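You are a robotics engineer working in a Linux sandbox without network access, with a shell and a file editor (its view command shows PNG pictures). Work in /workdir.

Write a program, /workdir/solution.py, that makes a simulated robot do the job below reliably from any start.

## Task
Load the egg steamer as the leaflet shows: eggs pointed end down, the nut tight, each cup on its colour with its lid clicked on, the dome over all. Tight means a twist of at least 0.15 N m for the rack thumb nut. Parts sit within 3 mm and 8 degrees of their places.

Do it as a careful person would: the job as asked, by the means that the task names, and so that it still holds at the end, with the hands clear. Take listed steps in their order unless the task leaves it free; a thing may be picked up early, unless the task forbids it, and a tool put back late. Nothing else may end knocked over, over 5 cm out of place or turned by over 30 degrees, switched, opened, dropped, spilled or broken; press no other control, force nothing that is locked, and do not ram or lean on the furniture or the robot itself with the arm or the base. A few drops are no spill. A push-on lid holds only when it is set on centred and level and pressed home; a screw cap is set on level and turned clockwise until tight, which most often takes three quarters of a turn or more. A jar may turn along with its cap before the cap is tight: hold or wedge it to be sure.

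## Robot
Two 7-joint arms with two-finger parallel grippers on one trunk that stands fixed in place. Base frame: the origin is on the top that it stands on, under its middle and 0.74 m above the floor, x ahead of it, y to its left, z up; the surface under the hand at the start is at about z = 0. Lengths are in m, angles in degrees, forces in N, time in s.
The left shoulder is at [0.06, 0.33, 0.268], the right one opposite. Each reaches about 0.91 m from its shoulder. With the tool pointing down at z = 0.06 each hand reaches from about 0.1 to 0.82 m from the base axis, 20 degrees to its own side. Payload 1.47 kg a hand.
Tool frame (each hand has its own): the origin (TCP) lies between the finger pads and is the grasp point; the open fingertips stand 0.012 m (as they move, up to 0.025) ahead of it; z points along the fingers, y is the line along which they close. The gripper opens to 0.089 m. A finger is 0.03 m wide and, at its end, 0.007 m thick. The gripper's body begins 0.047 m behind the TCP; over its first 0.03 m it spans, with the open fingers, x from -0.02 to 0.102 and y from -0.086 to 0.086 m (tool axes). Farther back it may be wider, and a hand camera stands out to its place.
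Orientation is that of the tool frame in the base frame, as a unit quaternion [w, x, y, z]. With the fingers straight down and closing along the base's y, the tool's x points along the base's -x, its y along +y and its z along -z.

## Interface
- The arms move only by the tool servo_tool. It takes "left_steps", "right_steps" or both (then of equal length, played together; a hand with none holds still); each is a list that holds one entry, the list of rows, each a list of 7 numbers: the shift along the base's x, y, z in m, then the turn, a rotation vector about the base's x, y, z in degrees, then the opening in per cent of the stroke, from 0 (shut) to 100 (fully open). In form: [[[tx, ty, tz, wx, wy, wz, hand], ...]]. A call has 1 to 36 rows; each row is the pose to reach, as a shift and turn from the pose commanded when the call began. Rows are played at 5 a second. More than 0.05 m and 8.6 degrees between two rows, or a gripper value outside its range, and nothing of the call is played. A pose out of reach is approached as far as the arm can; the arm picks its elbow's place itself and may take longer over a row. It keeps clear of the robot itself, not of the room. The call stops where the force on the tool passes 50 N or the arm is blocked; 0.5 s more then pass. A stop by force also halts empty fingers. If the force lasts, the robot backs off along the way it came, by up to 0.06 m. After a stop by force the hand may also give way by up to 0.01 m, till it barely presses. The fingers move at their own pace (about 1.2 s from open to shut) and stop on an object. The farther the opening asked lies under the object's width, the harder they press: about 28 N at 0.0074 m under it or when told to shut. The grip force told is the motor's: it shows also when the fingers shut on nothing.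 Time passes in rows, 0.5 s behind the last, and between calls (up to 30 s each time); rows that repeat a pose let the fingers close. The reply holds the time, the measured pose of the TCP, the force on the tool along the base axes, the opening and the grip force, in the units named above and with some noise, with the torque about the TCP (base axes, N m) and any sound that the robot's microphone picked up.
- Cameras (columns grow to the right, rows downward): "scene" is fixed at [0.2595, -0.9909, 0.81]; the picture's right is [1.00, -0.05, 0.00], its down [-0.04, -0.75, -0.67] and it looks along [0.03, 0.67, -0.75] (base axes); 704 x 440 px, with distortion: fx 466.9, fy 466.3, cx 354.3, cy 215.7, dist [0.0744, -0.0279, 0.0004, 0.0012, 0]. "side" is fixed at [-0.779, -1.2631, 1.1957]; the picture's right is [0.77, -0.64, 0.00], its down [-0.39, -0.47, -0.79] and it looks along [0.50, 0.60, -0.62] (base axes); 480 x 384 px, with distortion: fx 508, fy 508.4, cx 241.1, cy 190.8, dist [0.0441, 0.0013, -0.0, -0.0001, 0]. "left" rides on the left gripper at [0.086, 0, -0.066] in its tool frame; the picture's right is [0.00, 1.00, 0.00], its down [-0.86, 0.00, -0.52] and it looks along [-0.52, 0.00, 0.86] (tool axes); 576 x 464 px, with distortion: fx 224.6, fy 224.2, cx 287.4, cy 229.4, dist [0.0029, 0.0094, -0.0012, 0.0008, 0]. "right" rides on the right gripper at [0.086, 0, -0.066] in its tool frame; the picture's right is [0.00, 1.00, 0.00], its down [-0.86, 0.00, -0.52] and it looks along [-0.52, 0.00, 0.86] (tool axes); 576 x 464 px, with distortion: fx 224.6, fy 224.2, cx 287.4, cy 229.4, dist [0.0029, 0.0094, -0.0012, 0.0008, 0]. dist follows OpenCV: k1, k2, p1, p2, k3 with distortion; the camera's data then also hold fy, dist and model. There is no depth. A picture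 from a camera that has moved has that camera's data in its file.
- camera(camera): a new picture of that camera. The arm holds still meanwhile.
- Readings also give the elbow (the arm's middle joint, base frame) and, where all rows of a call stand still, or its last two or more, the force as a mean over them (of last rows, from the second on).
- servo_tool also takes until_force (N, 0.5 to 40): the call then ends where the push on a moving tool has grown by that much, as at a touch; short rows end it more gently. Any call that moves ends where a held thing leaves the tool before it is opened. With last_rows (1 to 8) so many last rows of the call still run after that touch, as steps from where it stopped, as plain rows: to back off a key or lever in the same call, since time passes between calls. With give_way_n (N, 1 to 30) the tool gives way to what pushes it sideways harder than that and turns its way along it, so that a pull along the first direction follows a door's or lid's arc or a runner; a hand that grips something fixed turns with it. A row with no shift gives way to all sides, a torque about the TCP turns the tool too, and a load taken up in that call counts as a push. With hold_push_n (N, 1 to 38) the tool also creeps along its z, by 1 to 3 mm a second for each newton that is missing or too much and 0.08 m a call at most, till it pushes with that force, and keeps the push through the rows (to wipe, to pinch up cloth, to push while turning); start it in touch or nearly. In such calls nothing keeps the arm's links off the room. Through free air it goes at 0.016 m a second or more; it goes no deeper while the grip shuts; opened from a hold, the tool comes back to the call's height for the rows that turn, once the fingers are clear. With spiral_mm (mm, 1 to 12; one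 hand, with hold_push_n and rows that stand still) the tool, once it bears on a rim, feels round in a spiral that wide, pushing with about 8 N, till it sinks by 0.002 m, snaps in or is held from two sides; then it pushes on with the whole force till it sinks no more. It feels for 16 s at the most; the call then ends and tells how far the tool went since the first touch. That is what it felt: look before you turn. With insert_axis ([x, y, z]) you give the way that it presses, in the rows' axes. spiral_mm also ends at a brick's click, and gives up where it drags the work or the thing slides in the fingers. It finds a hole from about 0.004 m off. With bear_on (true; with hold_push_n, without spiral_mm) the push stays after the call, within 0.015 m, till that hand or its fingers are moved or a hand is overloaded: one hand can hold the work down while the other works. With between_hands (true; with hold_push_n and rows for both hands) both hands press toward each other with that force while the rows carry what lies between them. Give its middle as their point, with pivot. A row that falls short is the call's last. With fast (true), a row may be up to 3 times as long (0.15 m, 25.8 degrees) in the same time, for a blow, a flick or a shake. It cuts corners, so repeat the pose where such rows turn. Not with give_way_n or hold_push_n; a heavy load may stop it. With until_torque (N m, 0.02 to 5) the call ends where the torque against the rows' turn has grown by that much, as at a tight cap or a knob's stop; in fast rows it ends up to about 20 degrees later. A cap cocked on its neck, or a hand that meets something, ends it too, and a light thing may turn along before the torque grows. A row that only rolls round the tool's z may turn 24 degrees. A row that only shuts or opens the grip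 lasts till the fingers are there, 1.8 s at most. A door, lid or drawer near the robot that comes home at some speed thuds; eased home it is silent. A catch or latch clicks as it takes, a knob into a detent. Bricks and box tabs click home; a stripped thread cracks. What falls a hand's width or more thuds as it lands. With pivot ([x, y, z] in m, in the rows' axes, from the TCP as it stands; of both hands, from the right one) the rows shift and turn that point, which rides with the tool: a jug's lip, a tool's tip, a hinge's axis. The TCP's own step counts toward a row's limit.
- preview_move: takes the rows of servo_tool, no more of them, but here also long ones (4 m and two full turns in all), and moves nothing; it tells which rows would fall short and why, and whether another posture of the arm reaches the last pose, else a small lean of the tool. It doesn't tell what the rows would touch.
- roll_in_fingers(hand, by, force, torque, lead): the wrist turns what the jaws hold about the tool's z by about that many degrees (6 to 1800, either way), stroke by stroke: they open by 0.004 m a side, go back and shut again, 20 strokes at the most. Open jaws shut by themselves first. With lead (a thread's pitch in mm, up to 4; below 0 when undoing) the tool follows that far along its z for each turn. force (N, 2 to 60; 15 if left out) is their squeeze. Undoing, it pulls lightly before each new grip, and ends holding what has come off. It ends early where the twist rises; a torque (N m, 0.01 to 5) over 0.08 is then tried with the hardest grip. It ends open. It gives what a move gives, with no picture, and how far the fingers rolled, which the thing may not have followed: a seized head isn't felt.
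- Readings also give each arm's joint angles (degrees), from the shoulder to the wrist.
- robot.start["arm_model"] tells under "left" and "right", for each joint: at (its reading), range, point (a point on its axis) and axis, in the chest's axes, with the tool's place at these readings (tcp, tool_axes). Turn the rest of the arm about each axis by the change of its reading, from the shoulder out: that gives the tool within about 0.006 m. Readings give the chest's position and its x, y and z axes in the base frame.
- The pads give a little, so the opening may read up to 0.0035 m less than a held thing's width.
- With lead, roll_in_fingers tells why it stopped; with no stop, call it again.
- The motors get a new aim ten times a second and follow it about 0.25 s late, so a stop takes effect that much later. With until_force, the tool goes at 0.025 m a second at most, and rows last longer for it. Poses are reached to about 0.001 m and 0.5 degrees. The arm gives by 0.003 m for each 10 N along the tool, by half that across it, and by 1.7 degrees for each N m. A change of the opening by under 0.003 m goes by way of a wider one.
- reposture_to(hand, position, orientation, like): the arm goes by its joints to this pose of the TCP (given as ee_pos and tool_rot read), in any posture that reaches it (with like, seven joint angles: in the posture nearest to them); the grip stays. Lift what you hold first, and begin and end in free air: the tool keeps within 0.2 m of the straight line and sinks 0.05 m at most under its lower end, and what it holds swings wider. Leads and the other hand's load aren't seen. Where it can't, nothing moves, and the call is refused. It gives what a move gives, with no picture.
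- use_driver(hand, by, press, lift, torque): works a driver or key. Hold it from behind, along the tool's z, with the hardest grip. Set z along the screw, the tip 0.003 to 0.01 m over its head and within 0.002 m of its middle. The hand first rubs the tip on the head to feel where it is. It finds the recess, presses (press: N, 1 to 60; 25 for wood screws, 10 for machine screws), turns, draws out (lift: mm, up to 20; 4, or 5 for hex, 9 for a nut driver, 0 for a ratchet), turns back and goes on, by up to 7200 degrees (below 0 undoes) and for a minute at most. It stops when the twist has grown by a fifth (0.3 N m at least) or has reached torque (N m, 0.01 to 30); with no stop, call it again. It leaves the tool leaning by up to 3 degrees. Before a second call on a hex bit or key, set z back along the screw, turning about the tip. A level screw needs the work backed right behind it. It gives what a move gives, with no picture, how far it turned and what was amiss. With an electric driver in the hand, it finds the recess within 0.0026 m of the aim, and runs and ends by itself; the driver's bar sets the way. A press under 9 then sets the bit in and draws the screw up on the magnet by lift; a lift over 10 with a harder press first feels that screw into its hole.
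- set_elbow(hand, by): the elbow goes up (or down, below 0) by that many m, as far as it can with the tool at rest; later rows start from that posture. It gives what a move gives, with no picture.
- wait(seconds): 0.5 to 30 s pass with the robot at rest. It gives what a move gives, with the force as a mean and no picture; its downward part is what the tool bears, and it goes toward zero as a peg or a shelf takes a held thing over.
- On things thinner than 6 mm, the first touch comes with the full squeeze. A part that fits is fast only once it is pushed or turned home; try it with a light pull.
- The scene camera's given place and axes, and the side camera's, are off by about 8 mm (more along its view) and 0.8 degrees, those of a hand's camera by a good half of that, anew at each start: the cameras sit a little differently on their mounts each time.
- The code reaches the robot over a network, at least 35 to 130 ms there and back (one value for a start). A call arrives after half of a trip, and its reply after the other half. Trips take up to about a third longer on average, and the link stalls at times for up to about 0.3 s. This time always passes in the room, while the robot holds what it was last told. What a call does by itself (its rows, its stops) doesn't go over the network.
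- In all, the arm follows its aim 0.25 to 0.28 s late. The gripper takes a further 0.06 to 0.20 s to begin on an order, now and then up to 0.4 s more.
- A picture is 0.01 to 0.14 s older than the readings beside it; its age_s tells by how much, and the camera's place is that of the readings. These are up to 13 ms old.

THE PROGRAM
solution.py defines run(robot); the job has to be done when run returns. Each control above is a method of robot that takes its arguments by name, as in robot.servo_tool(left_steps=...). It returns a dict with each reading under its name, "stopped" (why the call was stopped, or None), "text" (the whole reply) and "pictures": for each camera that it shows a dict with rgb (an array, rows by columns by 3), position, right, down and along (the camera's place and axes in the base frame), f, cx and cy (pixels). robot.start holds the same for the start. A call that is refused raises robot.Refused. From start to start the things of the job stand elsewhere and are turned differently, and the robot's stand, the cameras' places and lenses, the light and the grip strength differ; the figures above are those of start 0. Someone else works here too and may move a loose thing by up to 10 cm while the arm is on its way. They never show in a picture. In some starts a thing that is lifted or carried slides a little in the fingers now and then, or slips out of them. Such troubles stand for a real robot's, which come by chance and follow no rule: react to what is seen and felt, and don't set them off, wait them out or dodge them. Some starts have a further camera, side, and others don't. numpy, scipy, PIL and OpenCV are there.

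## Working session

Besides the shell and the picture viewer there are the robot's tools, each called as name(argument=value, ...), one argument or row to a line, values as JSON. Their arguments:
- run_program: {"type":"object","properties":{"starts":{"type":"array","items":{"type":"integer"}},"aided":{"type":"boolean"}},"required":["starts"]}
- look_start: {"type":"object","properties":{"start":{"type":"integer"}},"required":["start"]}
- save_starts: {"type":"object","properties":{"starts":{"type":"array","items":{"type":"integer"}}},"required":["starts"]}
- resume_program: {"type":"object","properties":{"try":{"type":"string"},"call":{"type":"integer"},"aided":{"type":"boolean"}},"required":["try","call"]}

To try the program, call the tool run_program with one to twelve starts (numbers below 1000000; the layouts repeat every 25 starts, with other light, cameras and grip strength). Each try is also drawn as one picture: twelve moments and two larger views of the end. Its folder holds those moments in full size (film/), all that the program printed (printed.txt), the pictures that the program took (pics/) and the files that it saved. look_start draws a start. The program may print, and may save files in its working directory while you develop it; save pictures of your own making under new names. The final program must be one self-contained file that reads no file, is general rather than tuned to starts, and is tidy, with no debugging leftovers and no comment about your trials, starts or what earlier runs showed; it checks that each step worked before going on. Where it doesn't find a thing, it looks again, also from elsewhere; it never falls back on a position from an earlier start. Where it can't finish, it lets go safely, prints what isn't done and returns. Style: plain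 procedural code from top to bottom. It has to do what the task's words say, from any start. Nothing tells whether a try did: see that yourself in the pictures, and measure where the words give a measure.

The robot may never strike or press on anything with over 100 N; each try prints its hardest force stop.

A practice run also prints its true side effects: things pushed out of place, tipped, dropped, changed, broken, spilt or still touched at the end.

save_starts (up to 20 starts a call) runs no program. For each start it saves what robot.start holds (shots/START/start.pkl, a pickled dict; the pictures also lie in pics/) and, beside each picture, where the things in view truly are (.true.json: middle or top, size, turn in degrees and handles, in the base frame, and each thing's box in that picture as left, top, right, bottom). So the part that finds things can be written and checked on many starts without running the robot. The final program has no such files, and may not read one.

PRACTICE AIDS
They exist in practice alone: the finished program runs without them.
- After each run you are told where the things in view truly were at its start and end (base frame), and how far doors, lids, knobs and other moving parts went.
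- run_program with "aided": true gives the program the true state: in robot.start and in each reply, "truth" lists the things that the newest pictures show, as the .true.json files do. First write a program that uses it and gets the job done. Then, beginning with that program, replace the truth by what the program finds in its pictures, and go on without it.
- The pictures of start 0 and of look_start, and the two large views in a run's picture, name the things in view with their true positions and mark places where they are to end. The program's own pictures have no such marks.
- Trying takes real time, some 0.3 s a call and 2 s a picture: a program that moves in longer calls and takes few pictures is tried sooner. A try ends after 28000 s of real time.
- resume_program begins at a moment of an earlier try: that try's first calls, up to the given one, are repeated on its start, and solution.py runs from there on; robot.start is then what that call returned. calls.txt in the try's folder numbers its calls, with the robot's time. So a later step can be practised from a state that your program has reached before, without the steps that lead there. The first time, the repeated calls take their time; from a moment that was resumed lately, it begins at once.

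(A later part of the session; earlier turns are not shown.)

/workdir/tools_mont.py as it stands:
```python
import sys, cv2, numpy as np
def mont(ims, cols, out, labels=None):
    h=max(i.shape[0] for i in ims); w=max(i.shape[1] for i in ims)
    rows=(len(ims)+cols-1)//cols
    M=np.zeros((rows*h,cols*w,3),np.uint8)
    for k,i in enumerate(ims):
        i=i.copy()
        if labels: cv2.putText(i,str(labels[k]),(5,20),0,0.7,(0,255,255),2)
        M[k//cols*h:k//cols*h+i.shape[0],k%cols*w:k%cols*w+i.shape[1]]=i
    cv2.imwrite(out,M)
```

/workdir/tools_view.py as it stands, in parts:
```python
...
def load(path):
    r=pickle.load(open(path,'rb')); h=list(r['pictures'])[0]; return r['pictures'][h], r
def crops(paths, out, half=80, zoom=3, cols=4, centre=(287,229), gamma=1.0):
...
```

View /workdir/tmp/m1.png

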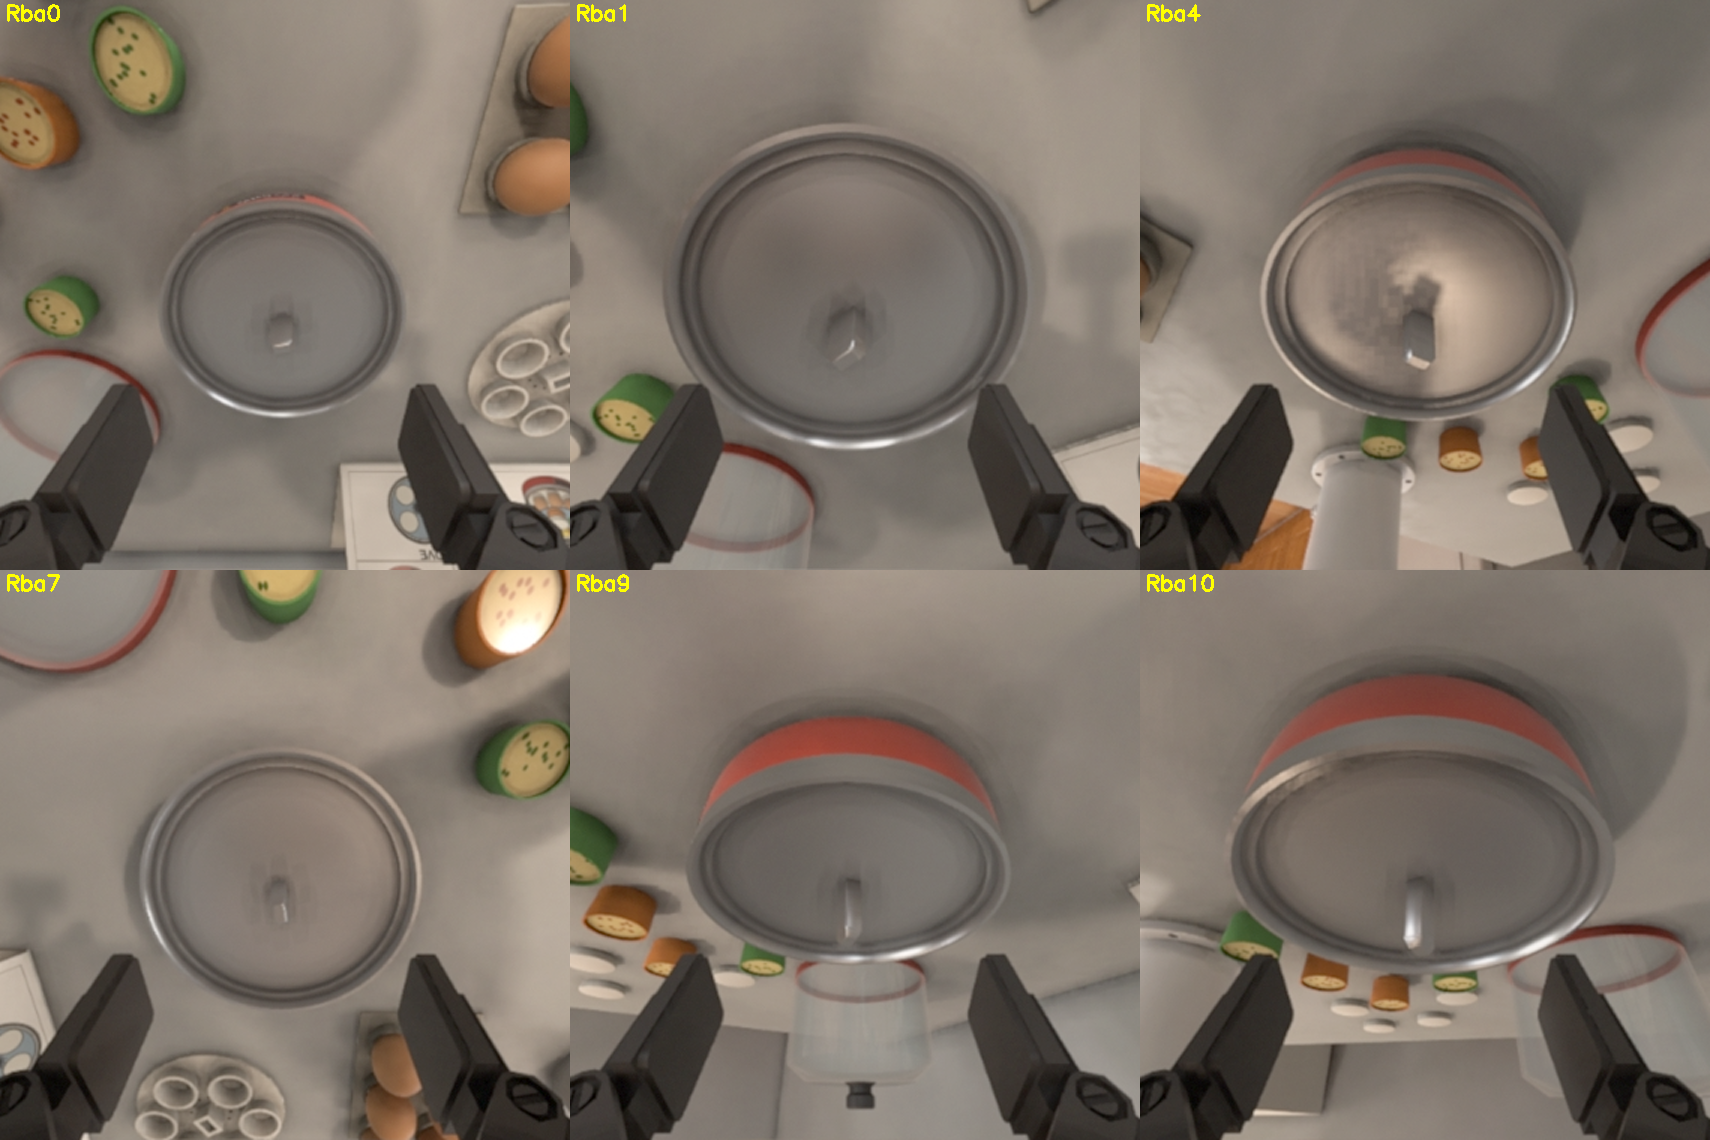

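View /workdir/tmp/m0.png

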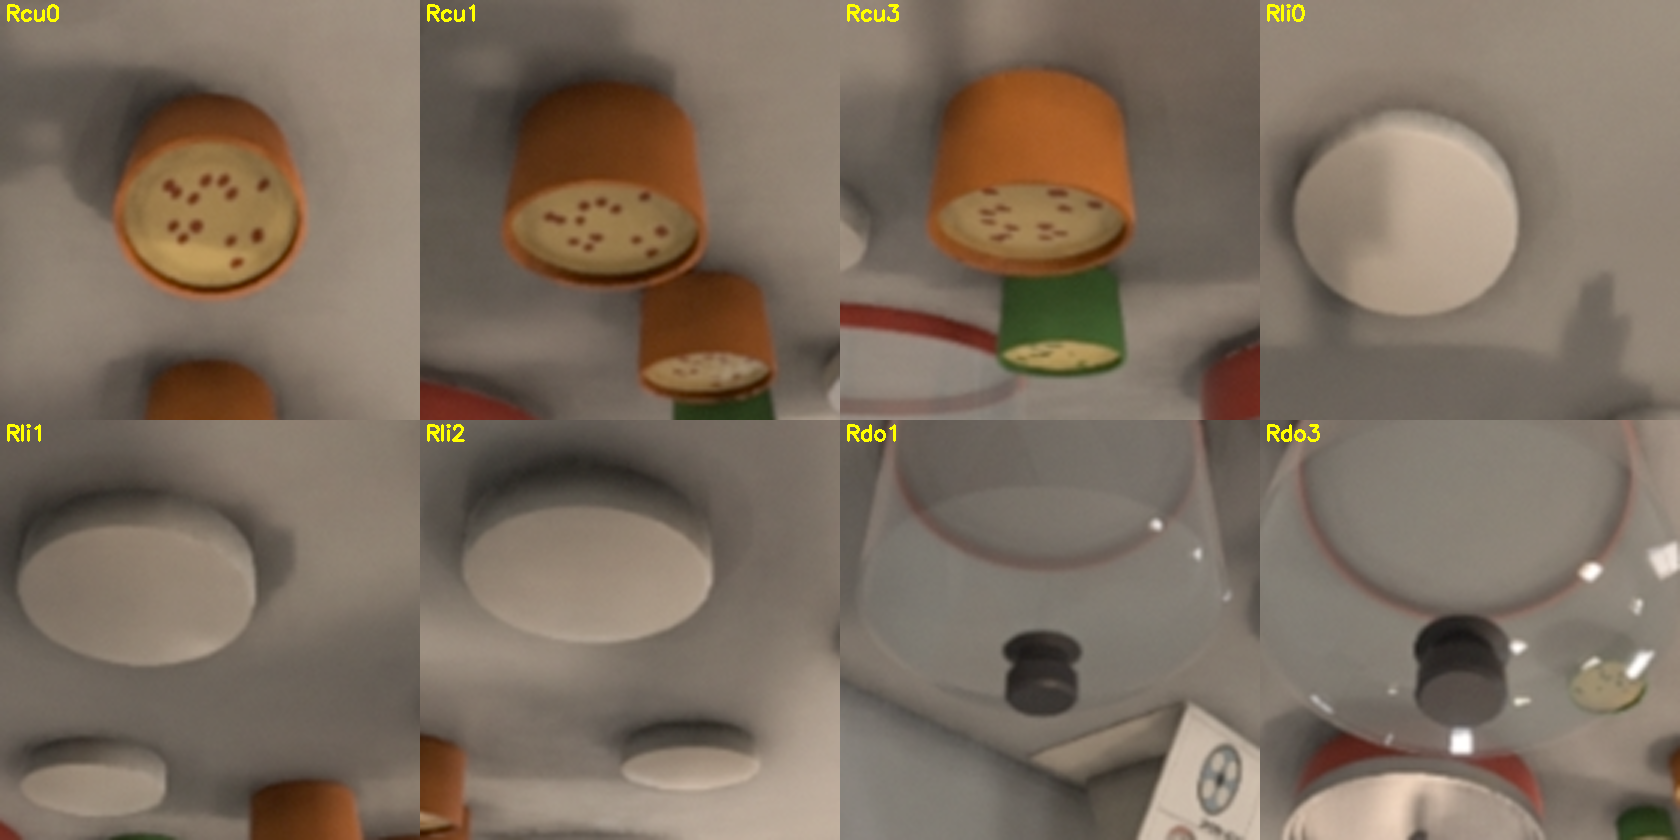

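```bash
cd /workdir; cat > dev_core.py <<'E'
import numpy as np, cv2, pickle, glob
from scipy.spatial.transform import Rotation as Rot
from scipy.optimize import least_squares
from tools_mont import mont
np.set_printoptions(precision=4,suppress=True,linewidth=160)
def Rz(d):
    c,s=np.cos(np.radians(d)),np.sin(np.radians(d)); return np.array([[c,-s,0],[s,c,0],[0,0,1.]])
def loadv(path):
    r=pickle.load(open(path,'rb')); h=list(r['pictures'])[0]; p=dict(r['pictures'][h]); p['hand']=h; p['reading']=r.get('reading'); p['name']=path.split('/')[-1][:-4]
    p['img']=cv2.GaussianBlur(p['rgb'].astype(np.float32),(0,0),0.6)
    R=np.array([p['right'],p['down'],p['along']]).T; u,s,vt=np.linalg.svd(R); p['R0']=u@vt
    return p
def cam(v,he):
    return v['position']+v['R0']@he[:3], v['R0']@cv2.Rodrigues(np.array(he[3:6],float))[0]
def proj(v,he,P):
    c,R=cam(v,he); Q=(P-c)@R; x=Q[...,0]/Q[...,2]; y=Q[...,1]/Q[...,2]
    k1,k2,p1,p2,k3=v['dist']; r2=x*x+y*y; d=1+r2*(k1+r2*(k2+r2*k3))
    s=1+(he[6] if len(he)>6 else 0)
    return np.stack([v['cx']+s*v['f']*(x*d+2*p1*x*y+p2*(r2+2*x*x)), v['cy']+s*v['fy']*(y*d+p1*(r2+2*y*y)+2*p2*x*y)],-1)
def samp(img,uv):
    sh=uv.shape[:-1]; uv=uv.reshape(-1,sh[-1],2).astype(np.float32)
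    o=cv2.remap(img,uv[...,0],uv[...,1],cv2.INTER_CUBIC,borderMode=cv2.BORDER_REPLICATE)
    return o.reshape(*sh,-1)
def top(v,he,c,z,half,res,yaw=0):
    g=np.arange(-half,half,res); X,Y=np.meshgrid(g,-g)
    P=np.stack([X,Y,X*0],-1)@Rz(yaw).T+[c[0],c[1],z]
    return np.clip(samp(v['rgb'].astype(np.float32),proj(v,he,P)),0,255).astype(np.uint8)[...,::-1].copy()
def circ(r,z,n=48,c=(0,0)):
    a=np.arange(n)*2*np.pi/n
    return np.stack([c[0]+r*np.cos(a),c[1]+r*np.sin(a),a*0+z],-1), np.stack([-np.sin(a),np.cos(a),a*0],-1)
def seg(a,b,n=6):
    a=np.array(a,float);b=np.array(b,float); t=(np.arange(n)+.5)/n*0.8+0.1
    return a+t[:,None]*(b-a), np.tile((b-a)/np.linalg.norm(b-a),(n,1))
def edges(v,he,P,T,w,chan=None):
    uv=proj(v,he,P); t=proj(v,he,P+T*1e-4)-uv; t/=np.linalg.norm(t,axis=1)[:,None]+1e-12
    n=np.stack([t[:,1],-t[:,0]],-1); s=np.arange(-w-1,w+1.01,0.25)
    pr=sum(samp(v['img'],uv[:,None]+n[:,None]*s[None,:,None]+k*t[:,None]) for k in(-1,0,1))/3
    d=pr[:,4:]-pr[:,:-4]; s=s[2:-2]
    m=np.linalg.norm(d,axis=2) if chan is None else np.einsum('nsc,nc->ns',d,chan)
    pk=(m[:,1:-1]>=m[:,:-2])&(m[:,1:-1]>m[:,2:])
    sc=np.where(pk,m[:,1:-1]*np.exp(-0.5*(s[1:-1]/w)**2),0)
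    k=sc.argmax(1)+1; i=np.arange(len(P)); a,b,c=m[i,k-1],m[i,k],m[i,k+1]
    off=s[k]+0.25*np.clip(0.5*(a-c)/(a-2*b+c-1e-9),-1,1)
    ok=(sc.max(1)>3)&(uv[:,0]>5)&(uv[:,0]<570)&(uv[:,1]>5)&(uv[:,1]<380)
    return uv+n*off[:,None],n,ok,b
def overlay(v,he,P,zoom=4,pts=None,gamma=1.):
    uv=proj(v,he,P); lo=np.maximum(uv.min(0)-8,0).astype(int); hi=np.minimum(uv.max(0)+8,[576,464]).astype(int)
    im=(255*(v['rgb'][lo[1]:hi[1],lo[0]:hi[0],::-1]/255.)**gamma).astype(np.uint8)
    im=cv2.resize(im,None,fx=zoom,fy=zoom,interpolation=cv2.INTER_CUBIC)
    for q in uv: cv2.circle(im,tuple(np.round(((q-lo+.5)*zoom-.5)*16).astype(int)),16,(255,0,255),-1,cv2.LINE_AA,4)
    if pts is not None:
        for q in pts: cv2.circle(im,tuple(np.round(((q-lo+.5)*zoom-.5)*16).astype(int)),12,(0,255,255),-1,cv2.LINE_AA,4)
    return im
E
python3 - <<'E'
from dev_core import *
d='runs/007_start0/'
he=np.zeros(6)
ims=[top(loadv(d+'Lcr9.pkl'),he,(0.36,0.268),0.01,0.09,0.00025,-119),top(loadv(d+'Ler2.pkl'),he,(0.398,0.052),0.02,0.09,0.00025,-58)]
mont(ims,2,'tmp/m0.png')
E
```

```text
(no output)
```

View /workdir/tmp/m0.png

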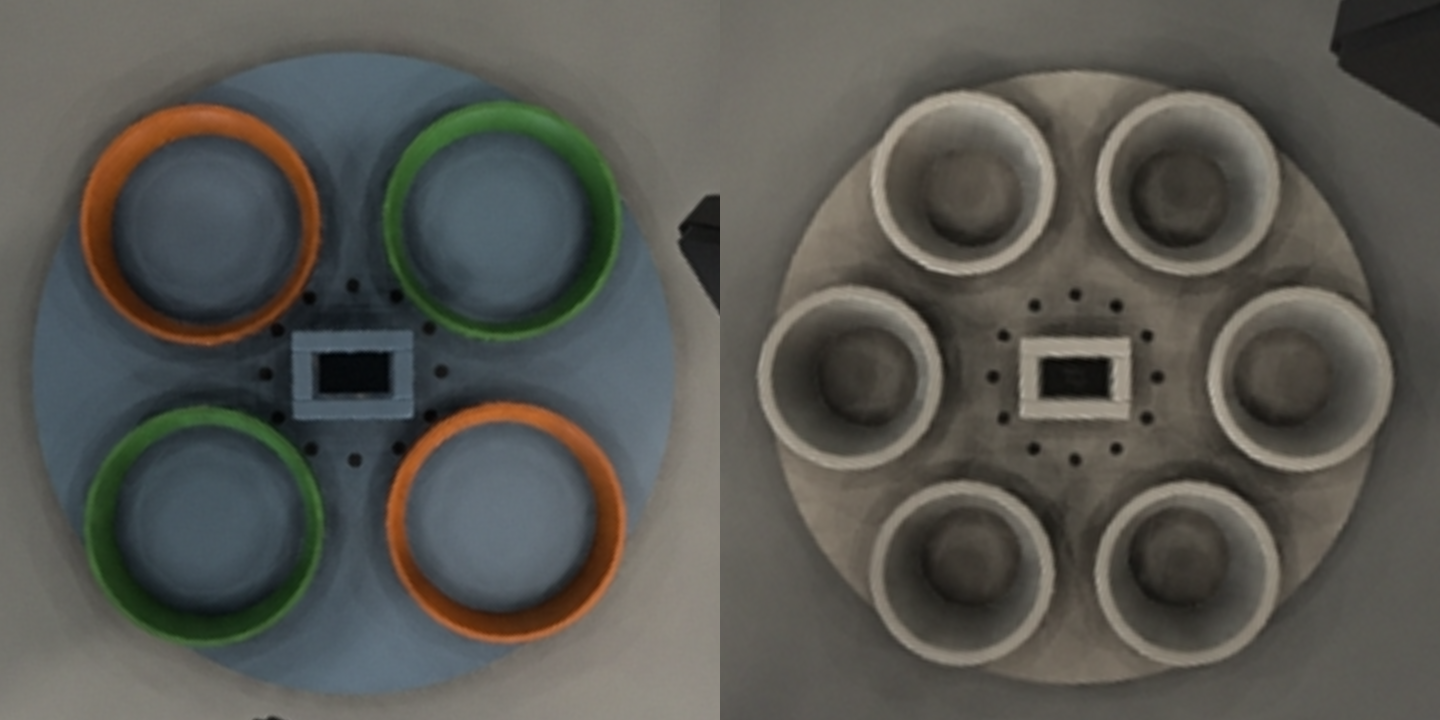

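```bash
cd /workdir; cat > dev_ba.py <<'E'
from dev_core import *
import sys
d='runs/007_start0/'
def hubedges(hx,hy,z):
    L=[seg((-hx,-hy,z),(hx,-hy,z)),seg((hx,-hy,z),(hx,hy,z)),seg((hx,hy,z),(-hx,hy,z)),seg((-hx,hy,z),(-hx,-hy,z))]
    return np.concatenate([l[0] for l in L]),np.concatenate([l[1] for l in L])
X=dict(Ltx=0,Lty=0,Ltz=0.005,Lrx=0,Lry=0,Lrz=0,Ls=0,Rtx=0,Rty=-0.003,Rtz=-0.005,Rrx=0,Rry=0,Rrz=0,Rs=0,
 crx=.36,cry=.268,cra=-119,erx=.398,ery=.052,era=-58,
 crR=.052,crro=.0285,crz=.01,crri=.024,crzi=.003,crp=.077,crpz=.003,crhx=.013,crhy=.0095,crhz=.02,
 erR=.054,erro=.022,erz=.02,erp=.078,erpz=.003,erhx=.013,erhy=.0095,erhz=.02)
def he(X,h): h=h[0].upper(); return np.array([X[h+k] for k in('tx','ty','tz','rx','ry','rz','s')])
def model(X,o):
    L=[]
    if o=='cr':
        for k in range(4):
            c=X['crR']*np.array([np.cos(np.radians(45+90*k)),np.sin(np.radians(45+90*k))])
            L.append((*circ(X['crro'],X['crz'],32,c),'far')); L.append((*circ(X['crri'],X['crzi'],32,c),'far'))
        L.append((*circ(X['crp'],X['crpz'],64),'plate')); L.append((*hubedges(X['crhx'],X['crhy'],X['crhz']),'hub'))
    else:
        for k in range(6):
            c=X['erR']*np.array([np.cos(np.radians(60*k)),np.sin(np.radians(60*k))])
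            L.append((*circ(X['erro'],X['erz'],32,c),'all'))
        L.append((*circ(X['erp'],X['erpz'],64),'plate')); L.append((*hubedges(X['erhx'],X['erhy'],X['erhz']),'hub'))
    R=Rz(X[o+'a']); P=np.concatenate([l[0] for l in L])@R.T+[X[o+'x'],X[o+'y'],0]; T=np.concatenate([l[1] for l in L])@R.T
    return P,T,np.concatenate([[l[2]]*len(l[0]) for l in L])
def visible(v,X,o,P,T,kind):
    c,_=cam(v,he(X,v['hand'])); N=np.stack([T[:,1],-T[:,0]],-1); d=c-P; s=(N*d[:,:2]).sum(1)/d[:,2]
    ok=np.where(kind=='far',s<0.05,True)
    R=Rz(X[o+'a'])
    for zz in np.linspace(0.003,0.01 if o=='cr' else 0.02,4):
        Q=(P+d*((zz-P[:,2])/d[:,2])[:,None]-[X[o+'x'],X[o+'y'],0])@R
        for k in range(4 if o=='cr' else 6):
            a=np.radians(45+90*k if o=='cr' else 60*k)
            ok&=~((kind=='plate')&(np.hypot(Q[:,0]-X[o+'R']*np.cos(a),Q[:,1]-X[o+'R']*np.sin(a))<X[o+'ro']+.002))
    return ok
V=[(loadv(f),f.split('/')[-1][1:3]) for f in sorted(glob.glob(d+'?[ce]r*.pkl'))]
def solve(X,free,w,fs=0.3):
    M=[]
    for v,o in V:
        P,T,kind=model(X,o); q,n,ok,b=edges(v,he(X,v['hand']),P,T,w); ok&=visible(v,X,o,P,T,kind); M.append((q,n,ok))
    def res(x,split=False):
        Y=dict(X,**dict(zip(free,x))); mm={o:model(Y,o)[0] for o in('cr','er')}
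        r=[((proj(v,he(Y,v['hand']),mm[o][ok])-q[ok])*n[ok]).sum(1) for (v,o),(q,n,ok) in zip(V,M)]
        return r if split else np.concatenate(r)
    s=least_squares(res,[X[k] for k in free],loss='cauchy',f_scale=fs,x_scale='jac',max_nfev=8)
    return dict(X,**dict(zip(free,s.x))),res(s.x,True),M
if __name__=='__main__':
    pose=[k for k in X if k[0] in'LR' and k[1]!='s']+['crx','cry','cra','erx','ery','era']
    for w in (8,6,4,3): X,r,M=solve(X,pose,w,w/4)
    dims=[k for k in X if k not in pose and k not in('Ls','Rs','erz')]
    for w in (2.5,2,1.5,1.5): X,r,M=solve(X,pose+dims,w)
    print({k:round(float(v),5) for k,v in X.items()}); print([(v['name'],round(float(np.median(np.abs(a))),2)) for (v,o),a in zip(V,r)])
    pickle.dump(X,open('tmp/X.pkl','wb'))
    X2,r,M2=solve(X,pose+dims+['Ls','Rs'],1.5); X2,r,M2=solve(X2,pose+dims+['Ls','Rs'],1.5)
    print({k:round(float(v),5) for k,v in X2.items()})
    # per-view pose
    VV=V
    for v,o in VV:
        V=[(v,o)]; Y,r,_=solve(X,[o+'x',o+'y',o+'a'],1.5); print(v['name'],np.round([(Y[o+'x']-X[o+'x'])*1e3,(Y[o+'y']-X[o+'y'])*1e3,Y[o+'a']-X[o+'a']],2),end='; ')
    V=VV
    ims=[]
    for i in (2,6,11,18):
        v,o=V[i]; P,T,k=model(X,o); ims.append(overlay(v,he(X,v['hand']),P[M[i][2]],3))
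    mont(ims,2,'tmp/m0.png')
E
time python3 dev_ba.py
```

```text
{'Ltx': 0.00253, 'Lty': 0.00011, 'Ltz': 0.01106, 'Lrx': -0.00104, 'Lry': 0.00618, 'Lrz': 0.00281, 'Ls': 0.0, 'Rtx': 0.00453, 'Rty': 0.00478, 'Rtz': -0.0079, 'Rrx': 0.00114, 'Rry': -0.00397, 'Rrz': -0.00169, 'Rs': 0.0, 'crx': 0.35925, 'cry': 0.26758, 'cra': -118.51015, 'erx': 0.39715, 'ery': 0.05192, 'era': -58.26315, 'crR': 0.04902, 'crro': 0.02756, 'crz': 0.01161, 'crri': 0.02321, 'crzi': 0.00484, 'crp': 0.07708, 'crpz': 0.00499, 'crhx': 0.013, 'crhy': 0.00956, 'crhz': 0.02079, 'erR': 0.05308, 'erro': 0.02171, 'erz': 0.02, 'erp': 0.07818, 'erpz': 0.00484, 'erhx': 0.01306, 'erhy': 0.00954, 'erhz': 0.02054}
[('Lcr0', 0.21), ('Lcr1', 0.16), ('Lcr2', 0.3), ('Lcr3', 0.22), ('Lcr4', 0.26), ('Lcr5', 0.27), ('Lcr6', 0.18), ('Lcr7', 0.24), ('Lcr8', 0.19), ('Lcr9', 0.26), ('Ler0', 0.09), ('Ler1', 0.3), ('Ler2', 0.18), ('Ler3', 0.2), ('Ler4', 0.2), ('Ler5', 0.14), ('Ler6', 0.22), ('Rer0', 0.23), ('Rer1', 0.22), ('Rer2', 0.14), ('Rer3', 0.15), ('Rer4', 0.26), ('Rer5', 0.38)]
{'Ltx': 0.00255, 'Lty': 2e-05, 'Ltz': 0.01108, 'Lrx': -0.00123, 'Lry': 0.00621, 'Lrz': 0.00256, 'Ls': -0.00747, 'Rtx': 0.00453, 'Rty': 0.00473, 'Rtz': -0.00836, 'Rrx': 0.00098, 'Rry': -0.00385, 'Rrz': -0.00191, 'Rs': -0.00456, 'crx': 0.35925, 'cry': 0.26757, 'cra': -118.501, 'erx': 0.39716, 'ery': 0.05194, 'era': -58.253, 'crR': 0.0494, 'crro': 0.02774, 'crz': 0.01166, 'crri': 0.02336, 'crzi': 0.00479, 'crp': 0.07758, 'crpz': 0.0051, 'crhx': 0.0131, 'crhy': 0.00963, 'crhz': 0.02077, 'erR': 0.05346, 'erro': 0.02186, 'erz': 0.02, 'erp': 0.0787, 'erpz': 0.00493, 'erhx': 0.01315, 'erhy': 0.00962, 'erhz': 0.02052}
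Lcr0 [-0.    0.03  0.03]; Lcr1 [ 0.07 -0.02 -0.05]; Lcr2 [-0.02  0.18  0.08]; Lcr3 [-0.09  0.22  0.02]; Lcr4 [ 0.28 -0.13  0.11]; Lcr5 [ 0.21 -0.14 -0.06]; Lcr6 [ 0.04 -0.02 -0.08]; Lcr7 [-0.04 -0.21 -0.04]; Lcr8 [-0.16  0.13  0.05]; Lcr9 [-0.15 -0.15  0.06]; Ler0 [-0.    0.03  0.  ]; Ler1 [-0.28 -0.1  -0.08]; Ler2 [ 0.15 -0.14 -0.03]; Ler3 [-0.09 -0.14  0.02]; Ler4 [-0.15 -0.21 -0.03]; Ler5 [-0.06 -0.06  0.02]; Ler6 [-0.23 -0.13 -0.02]; Rer0 [ 0.18  0.18 -0.02]; Rer1 [ 0.28  0.1  -0.04]; Rer2 [-0.04  0.14  0.01]; Rer3 [-0.04  0.12  0.03]; Rer4 [0.36 0.13 0.02]; Rer5 [0.19 0.38 0.06]; 
real	0m27.467s
user	0m33.850s
sys	0m0.489s
```

View /workdir/tmp/m0.png

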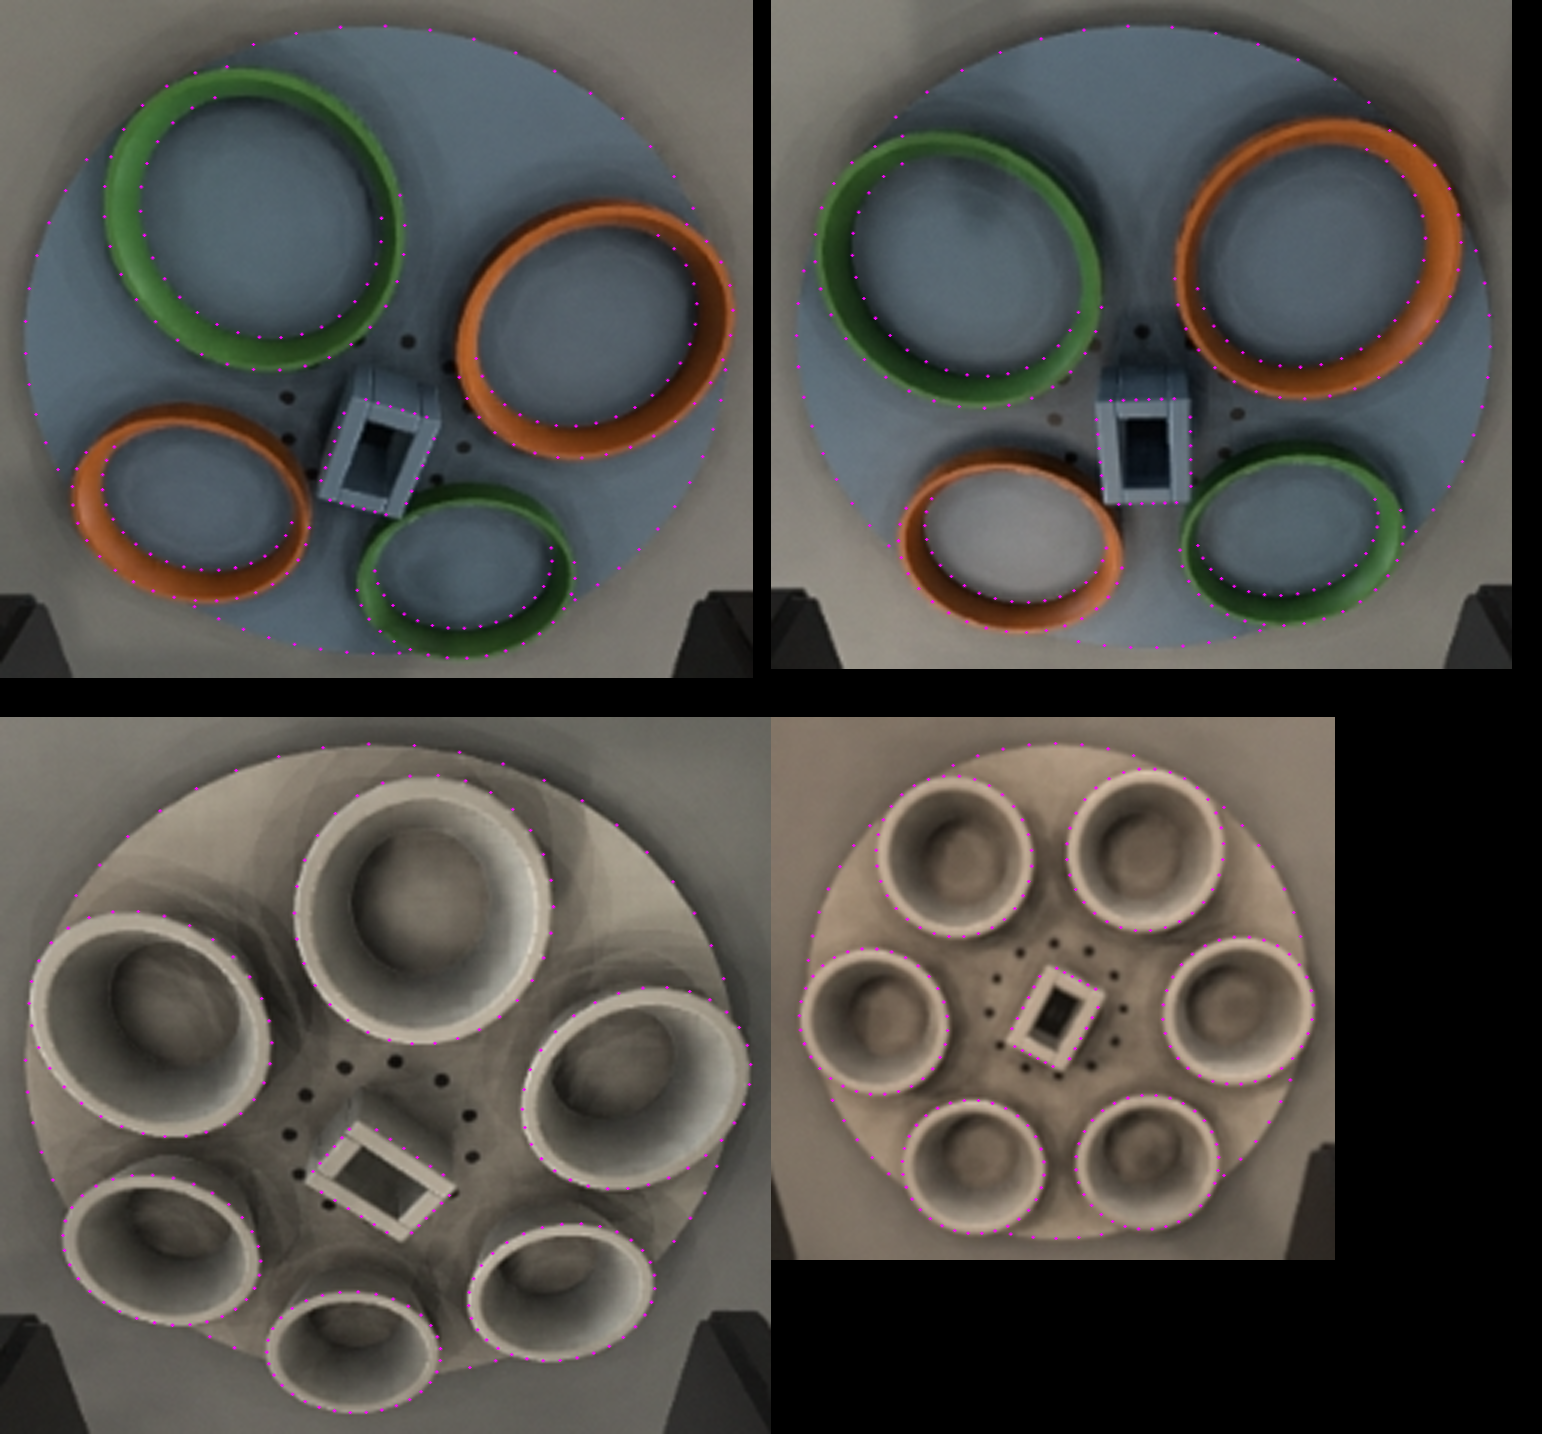

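```bash
cd /workdir; cat > dev_dims.py <<'E'
from dev_core import *
import sys
X0=pickle.load(open('tmp/X.pkl','rb'))
def HE(h):
    h=h[0].upper(); e=np.array([X0[h+k] for k in('tx','ty','tz','rx','ry','rz')]); e[:3]+=0.0006*np.array([0,-0.517,0.856]); return e
d='runs/007_start0/'
def ring(C,r,z,side='all',n=48):
    P,T=circ(r,z,n); s=(P[:,:2]*(C-P)[:,:2]).sum(1)/r/np.abs(C[2]-z)
    return P,T,{'all':s>-99,'near':s>0.06,'far':s<-0.0}[side]
def wall(C,r,z0,z1,n=6):
    D=np.hypot(C[0],C[1]); az=np.arctan2(C[1],C[0]); ph=np.arccos(min(r/D,1))
    L=[seg((r*np.cos(az+s*ph),r*np.sin(az+s*ph),z0),(r*np.cos(az+s*ph),r*np.sin(az+s*ph),z1),n) for s in(-1,1)]
    return np.concatenate([l[0] for l in L]),np.concatenate([l[1] for l in L]),np.full(2*n,D>r*1.3)
def body(C,r,z,n=48):
    D=np.hypot(C[0],C[1]); az=np.arctan2(C[1],C[0]); dr=np.gradient(r,z); g=r-dr*(z-C[2])
    ph=np.arange(n)*2*np.pi/n; zz=np.interp(-D*np.cos(ph),-g,z); rr=np.interp(zz,z,r); dd=np.interp(zz,z,dr)
    P=np.stack([rr*np.cos(az+ph),rr*np.sin(az+ph),zz],-1); N=np.stack([np.cos(az+ph),np.sin(az+ph),-dd],-1)
    T=np.cross(C-P,N); return P,T/np.linalg.norm(T,axis=1)[:,None],zz>0.022
def box(C,hx,hy,z0,z1,top='all',bottom=True):
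    c=[(-hx,-hy),(hx,-hy),(hx,hy),(-hx,hy)]; vis=[C[1]<-hy,C[0]>hx,C[1]>hy,C[0]<-hx]; L=[]
    for k in range(4):
        a,b=c[k],c[(k+1)%4]
        if top: L.append((*seg((*a,z1),(*b,z1)),np.full(6,top=='all' or not vis[k])))
        if bottom: L.append((*seg((*a,z0),(*b,z0)),np.full(6,vis[k])))
        L.append((*seg((*a,z0),(*a,z1)),np.full(6,vis[k]!=vis[k-1])))
    return [np.concatenate([l[i] for l in L]) for i in range(3)]
def fitdims(names,X,model,stages,out=None,zoom=4,gamma=1,show=None,cols=4):
    V=[loadv(d+n+'.pkl') for n in names]
    def mod(X,v):
        R=Rz(X.get('a',0)); t=np.array([X['x'],X['y'],0]); C=(cam(v,HE(v['hand']))[0]-t)@R
        L=model(X,C); return np.concatenate([l[0] for l in L])@R.T+t,np.concatenate([l[1] for l in L])@R.T,np.concatenate([l[2] for l in L])
    for free,w in stages:
        free=free.split() if free else list(X)
        M=[]
        for v in V:
            P,T,vis=mod(X,v); q,n,ok,b=edges(v,HE(v['hand']),P,T,w); M.append((q,n,ok&vis))
        def res(x):
            Y=dict(X,**dict(zip(free,x)))
            return np.concatenate([((proj(v,HE(v['hand']),mod(Y,v)[0][ok])-q[ok])*n[ok]).sum(1) for v,(q,n,ok) in zip(V,M)])
        s=least_squares(res,[X[k] for k in free],loss='cauchy',f_scale=max(.3,w/5),x_scale='jac',max_nfev=8); X=dict(X,**dict(zip(free,s.x)))
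    print({k:round(float(v),5) for k,v in X.items()},np.median(np.abs(s.fun)).round(2))
    ims=[overlay(v,HE(v['hand']),mod(X,v)[0][mod(X,v)[2]],zoom,gamma=gamma) for v,m in zip(V,M)]
    return X,ims
if __name__=='__main__':
    S=[('x y',5),('x y',3),('',3),('',2),('',1.5),('',1.5)]
    A=[]
    X,ims=fitdims(['Lnu0','Lnu1','Lpo0'],dict(x=.203,y=.199,r=.013,h=.018,z0=0),lambda X,C:[ring(C,X['r'],X['h']),ring(C,X['r'],X['z0'],'near'),wall(C,X['r'],0,X['h'])],S,zoom=6); A+=ims[:2]
    X,ims=fitdims([f'Rcu{k}' for k in range(4)],dict(x=.236,y=-.449,r=.023,h=.03,r0=.023,ri=.021),lambda X,C:[ring(C,X['r'],X['h'],'far'),ring(C,X['ri'],X['h'],'near'),ring(C,X['r0'],0,'near'),wall(C,X['r'],0,X['h'])],S); A+=ims[:2]
    X,ims=fitdims([f'Rli{k}' for k in range(3)],dict(x=.246,y=-.61,r=.026,h=.01,z0=0),lambda X,C:[ring(C,X['r'],X['h']),ring(C,X['r'],X['z0'],'near')],[('x y',15),('x y',8)]+S); A+=ims[:2]
    def egg(X,C):
        t=np.linspace(-.995,.995,200); return [body(C,X['r']*np.sqrt(1-t*t)*(1+X['k']*t),X['z']+X['h']*t)]
    X,ims=fitdims([f'Leg{k}' for k in range(4)],dict(x=.221,y=.01,r=.0215,h=.0285,z=.0325,k=.1),egg,S,zoom=3); A+=ims[:3]
    def post(X,C): return [box(C,X['hx'],X['hy'],0,X['h']),box(C,X['tx'],X['ty'],X['h']+.003,X['th'],top=False,bottom=False),wall(C,X['r'],.069,.08),ring(C,X['r']*.8,X['top'],'far',16)]
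    X,ims=fitdims([f'Lpo{k}' for k in range(4)],dict(x=.123,y=.2,a=-76,hx=.013,hy=.0095,h=.048,tx=.008,ty=.0045,th=.06,r=.003,top=.082),post,[('x y a',5),('x y a',3)]+[('x y a hx hy h tx ty r top',w) for w in(3,3,2,1.5)],zoom=3,gamma=.6); A+=ims[1:3]
    def knob(X,C): return [ring(C,X['r'],X['h']),ring(C,X['r'],X['z0'],'near'),ring(C,X['rf'],X['zf'],'near'),ring(C,X['rr'],X['zr'],'near'),ring(C,X['rr'],0,'near')]
    X,ims=fitdims([f'Rdo{k}' for k in range(4)],dict(x=.457,y=-.43,r=.015,h=.149,z0=.137,rf=.017,zf=.125,rr=.084,zr=.008),knob,S,zoom=2); A+=ims[1:2]
    mont(A,6,'tmp/m0.png')
E
time python3 dev_dims.py
```

```text
{'x': 0.2024, 'y': 0.19881, 'r': 0.01243, 'h': 0.01807, 'z0': 0.00053} 0.19
{'x': 0.23629, 'y': -0.44941, 'r': 0.022, 'h': 0.03015, 'r0': 0.02383, 'ri': 0.0222} 0.43
{'x': 0.26296, 'y': -0.60647, 'r': 0.02651, 'h': 0.00998, 'z0': -0.00082} 0.18
{'x': 0.22075, 'y': 0.0096, 'r': 0.02123, 'h': 0.02923, 'z': 0.03227, 'k': 0.1517} 0.17
{'x': 0.12181, 'y': 0.19927, 'a': -75.81292, 'hx': 0.01248, 'hy': 0.00915, 'h': 0.04792, 'tx': 0.00792, 'ty': 0.00436, 'th': 0.06, 'r': 0.00273, 'top': 0.0822} 0.2
{'x': 0.45686, 'y': -0.4298, 'r': 0.0158, 'h': 0.14656, 'z0': 0.13661, 'rf': 0.01763, 'zf': 0.12383, 'rr': 0.08422, 'zr': 0.00877} 0.21
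real	0m10.575s
user	0m10.281s
sys	0m0.289s
```

View /workdir/tmp/m0.png

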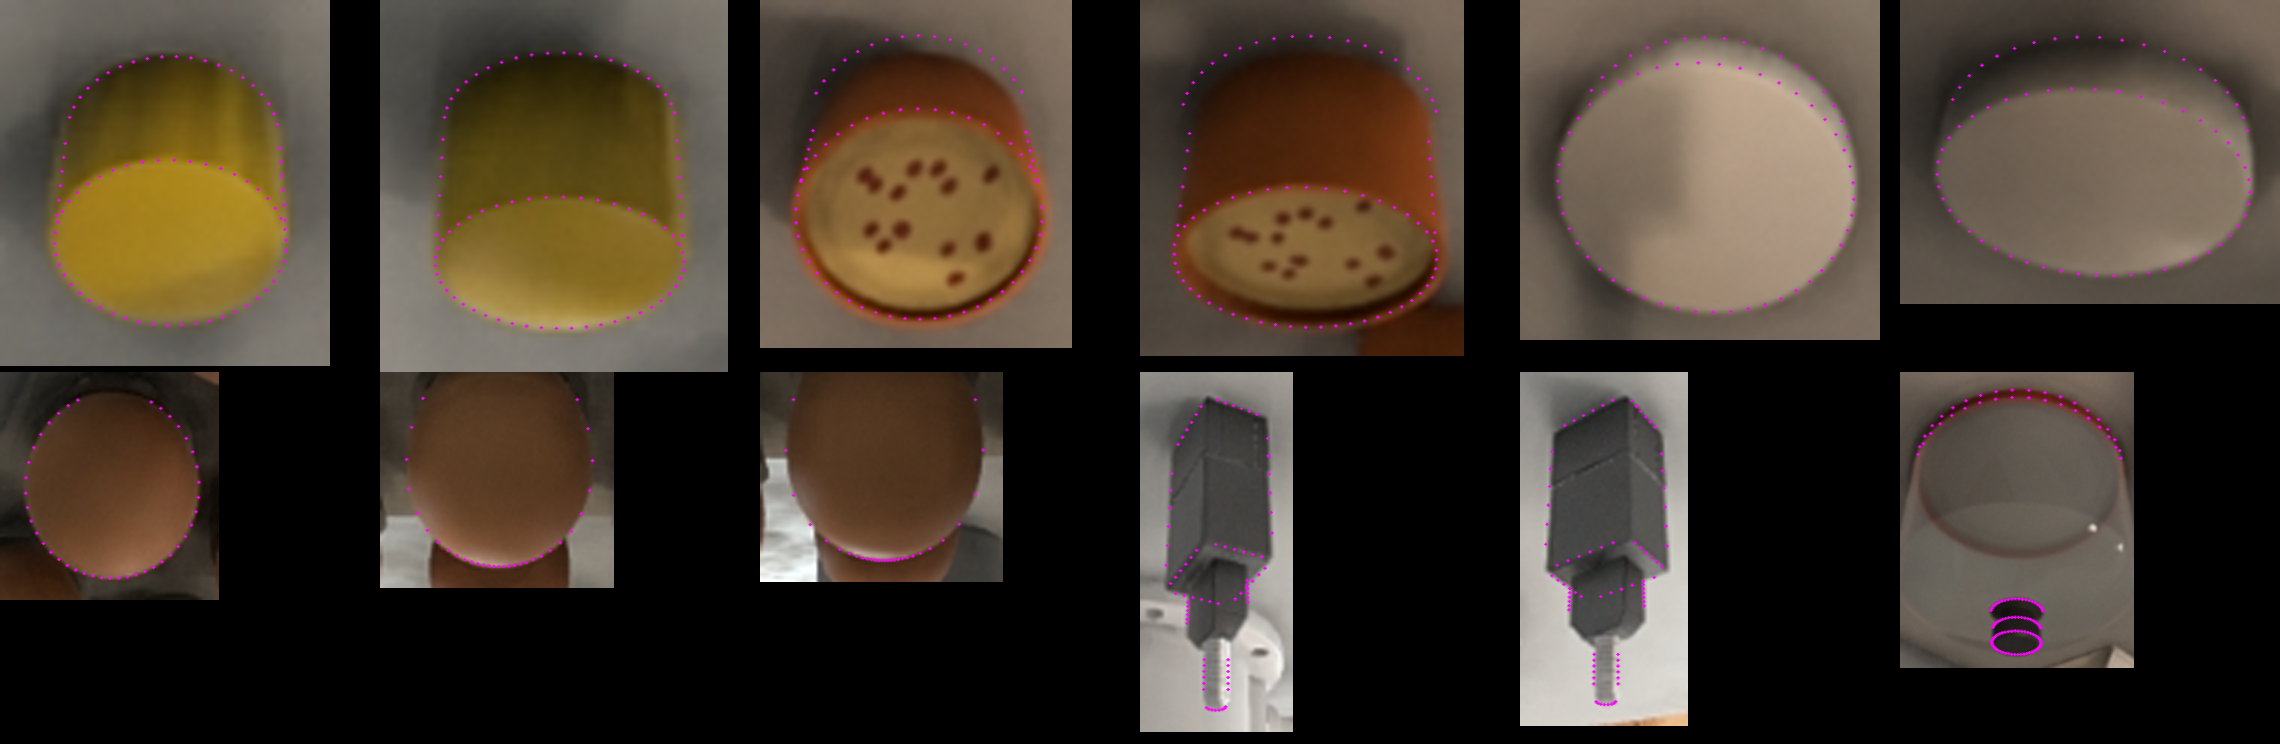

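```bash
cd /workdir; cat > dev_sec.py <<'E'
from dev_dims import *
def section(names,x,y,rs,zs):
    acc=np.zeros((len(zs),len(rs)))
    for nme in names:
        v=loadv(d+nme+'.pkl'); he=HE(v['hand']); L=np.log(v['img']+15)
        gx=cv2.Sobel(L,cv2.CV_32F,1,0); gy=cv2.Sobel(L,cv2.CV_32F,0,1)
        a=np.arange(72)*2*np.pi/72; Z,R,A=np.meshgrid(zs,rs,a,indexing='ij')
        P=np.stack([x+R*np.cos(A),y+R*np.sin(A),Z],-1); uv=proj(v,he,P); t=np.roll(uv,-1,2)-np.roll(uv,1,2); t/=np.linalg.norm(t,axis=-1,keepdims=True)
        g=samp(gx,uv)*t[...,1:2]-samp(gy,uv)*t[...,0:1]; m=np.linalg.norm(g,axis=-1); acc+=np.minimum(m,1.0).mean(-1)
    return acc
if __name__=='__main__':
    X,ims=fitdims(['Rba9','Rba10','Rba4'],dict(x=.32,y=-.209,r=.09,zb=.032,r0=.088,rt=.09,zt=.05),lambda X,C:[ring(C,X['r'],X['zb'],'near'),ring(C,X['r0'],0,'near'),ring(C,X['rt'],X['zt'],'far')],[('',6),('',4),('',3),('',2)],zoom=2.5,gamma=.7)
    rs=np.arange(0.07,0.095,0.00025); zs=np.arange(0.06,-0.002,-0.0005)
    acc=section([f'Rba{k}' for k in range(11)],X['x'],X['y'],rs,zs)
    im=cv2.resize((255*(acc-acc.min())/(acc.max()-acc.min())).astype(np.uint8),None,fx=5,fy=5)
    im=cv2.cvtColor(im,cv2.COLOR_GRAY2BGR)
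    for r in (70,75,80,85,90): cv2.putText(im,'|%d'%r,(int((r-70)*20),615),0,.5,(0,255,255))
    for z in range(0,60,10): cv2.putText(im,'_%d'%z,(0,int((60-z)*10)),0,.5,(0,255,255))
    # unwrapped side
    U=[]
    for f in ['runs/003_start0/c2.pkl','runs/003_start0/b5.pkl',d+'Rba0.pkl',d+'Rcu1.pkl',d+'Rcu3.pkl']:
        v=loadv(f); Z,A=np.meshgrid(np.arange(.06,-.002,-.0005),np.radians(np.arange(100,300,1/3)),indexing='ij')
        P=np.stack([X['x']+.09*np.cos(A),X['y']+.09*np.sin(A),Z],-1); U.append(np.clip(samp(v['img'],proj(v,HE(v['hand']),P)),0,255).astype(np.uint8)[...,::-1])
    mont(ims[:2]+[im,np.concatenate(U)],2,'tmp/m0.png')
    F=[loadv(d+f'Lfi{g}.pkl') for g in (100,75,50,25,0)]
    print([f['reading']['left_opening'] for f in F])
    mont([(255*(f['rgb'][230:,:,::-1]/255.)**.6).astype(np.uint8) for f in F],3,'tmp/m1.png')
E
time python3 dev_sec.py
```

```text
{'x': 0.31983, 'y': -0.20939, 'r': 0.09033, 'zb': 0.03925, 'r0': 0.08732, 'rt': 0.08777, 'zt': 0.05392} 0.44
[0.0887, 0.0665, 0.0448, 0.0222, 0.0001]
real	0m8.543s
user	0m7.798s
sys	0m0.824s
```

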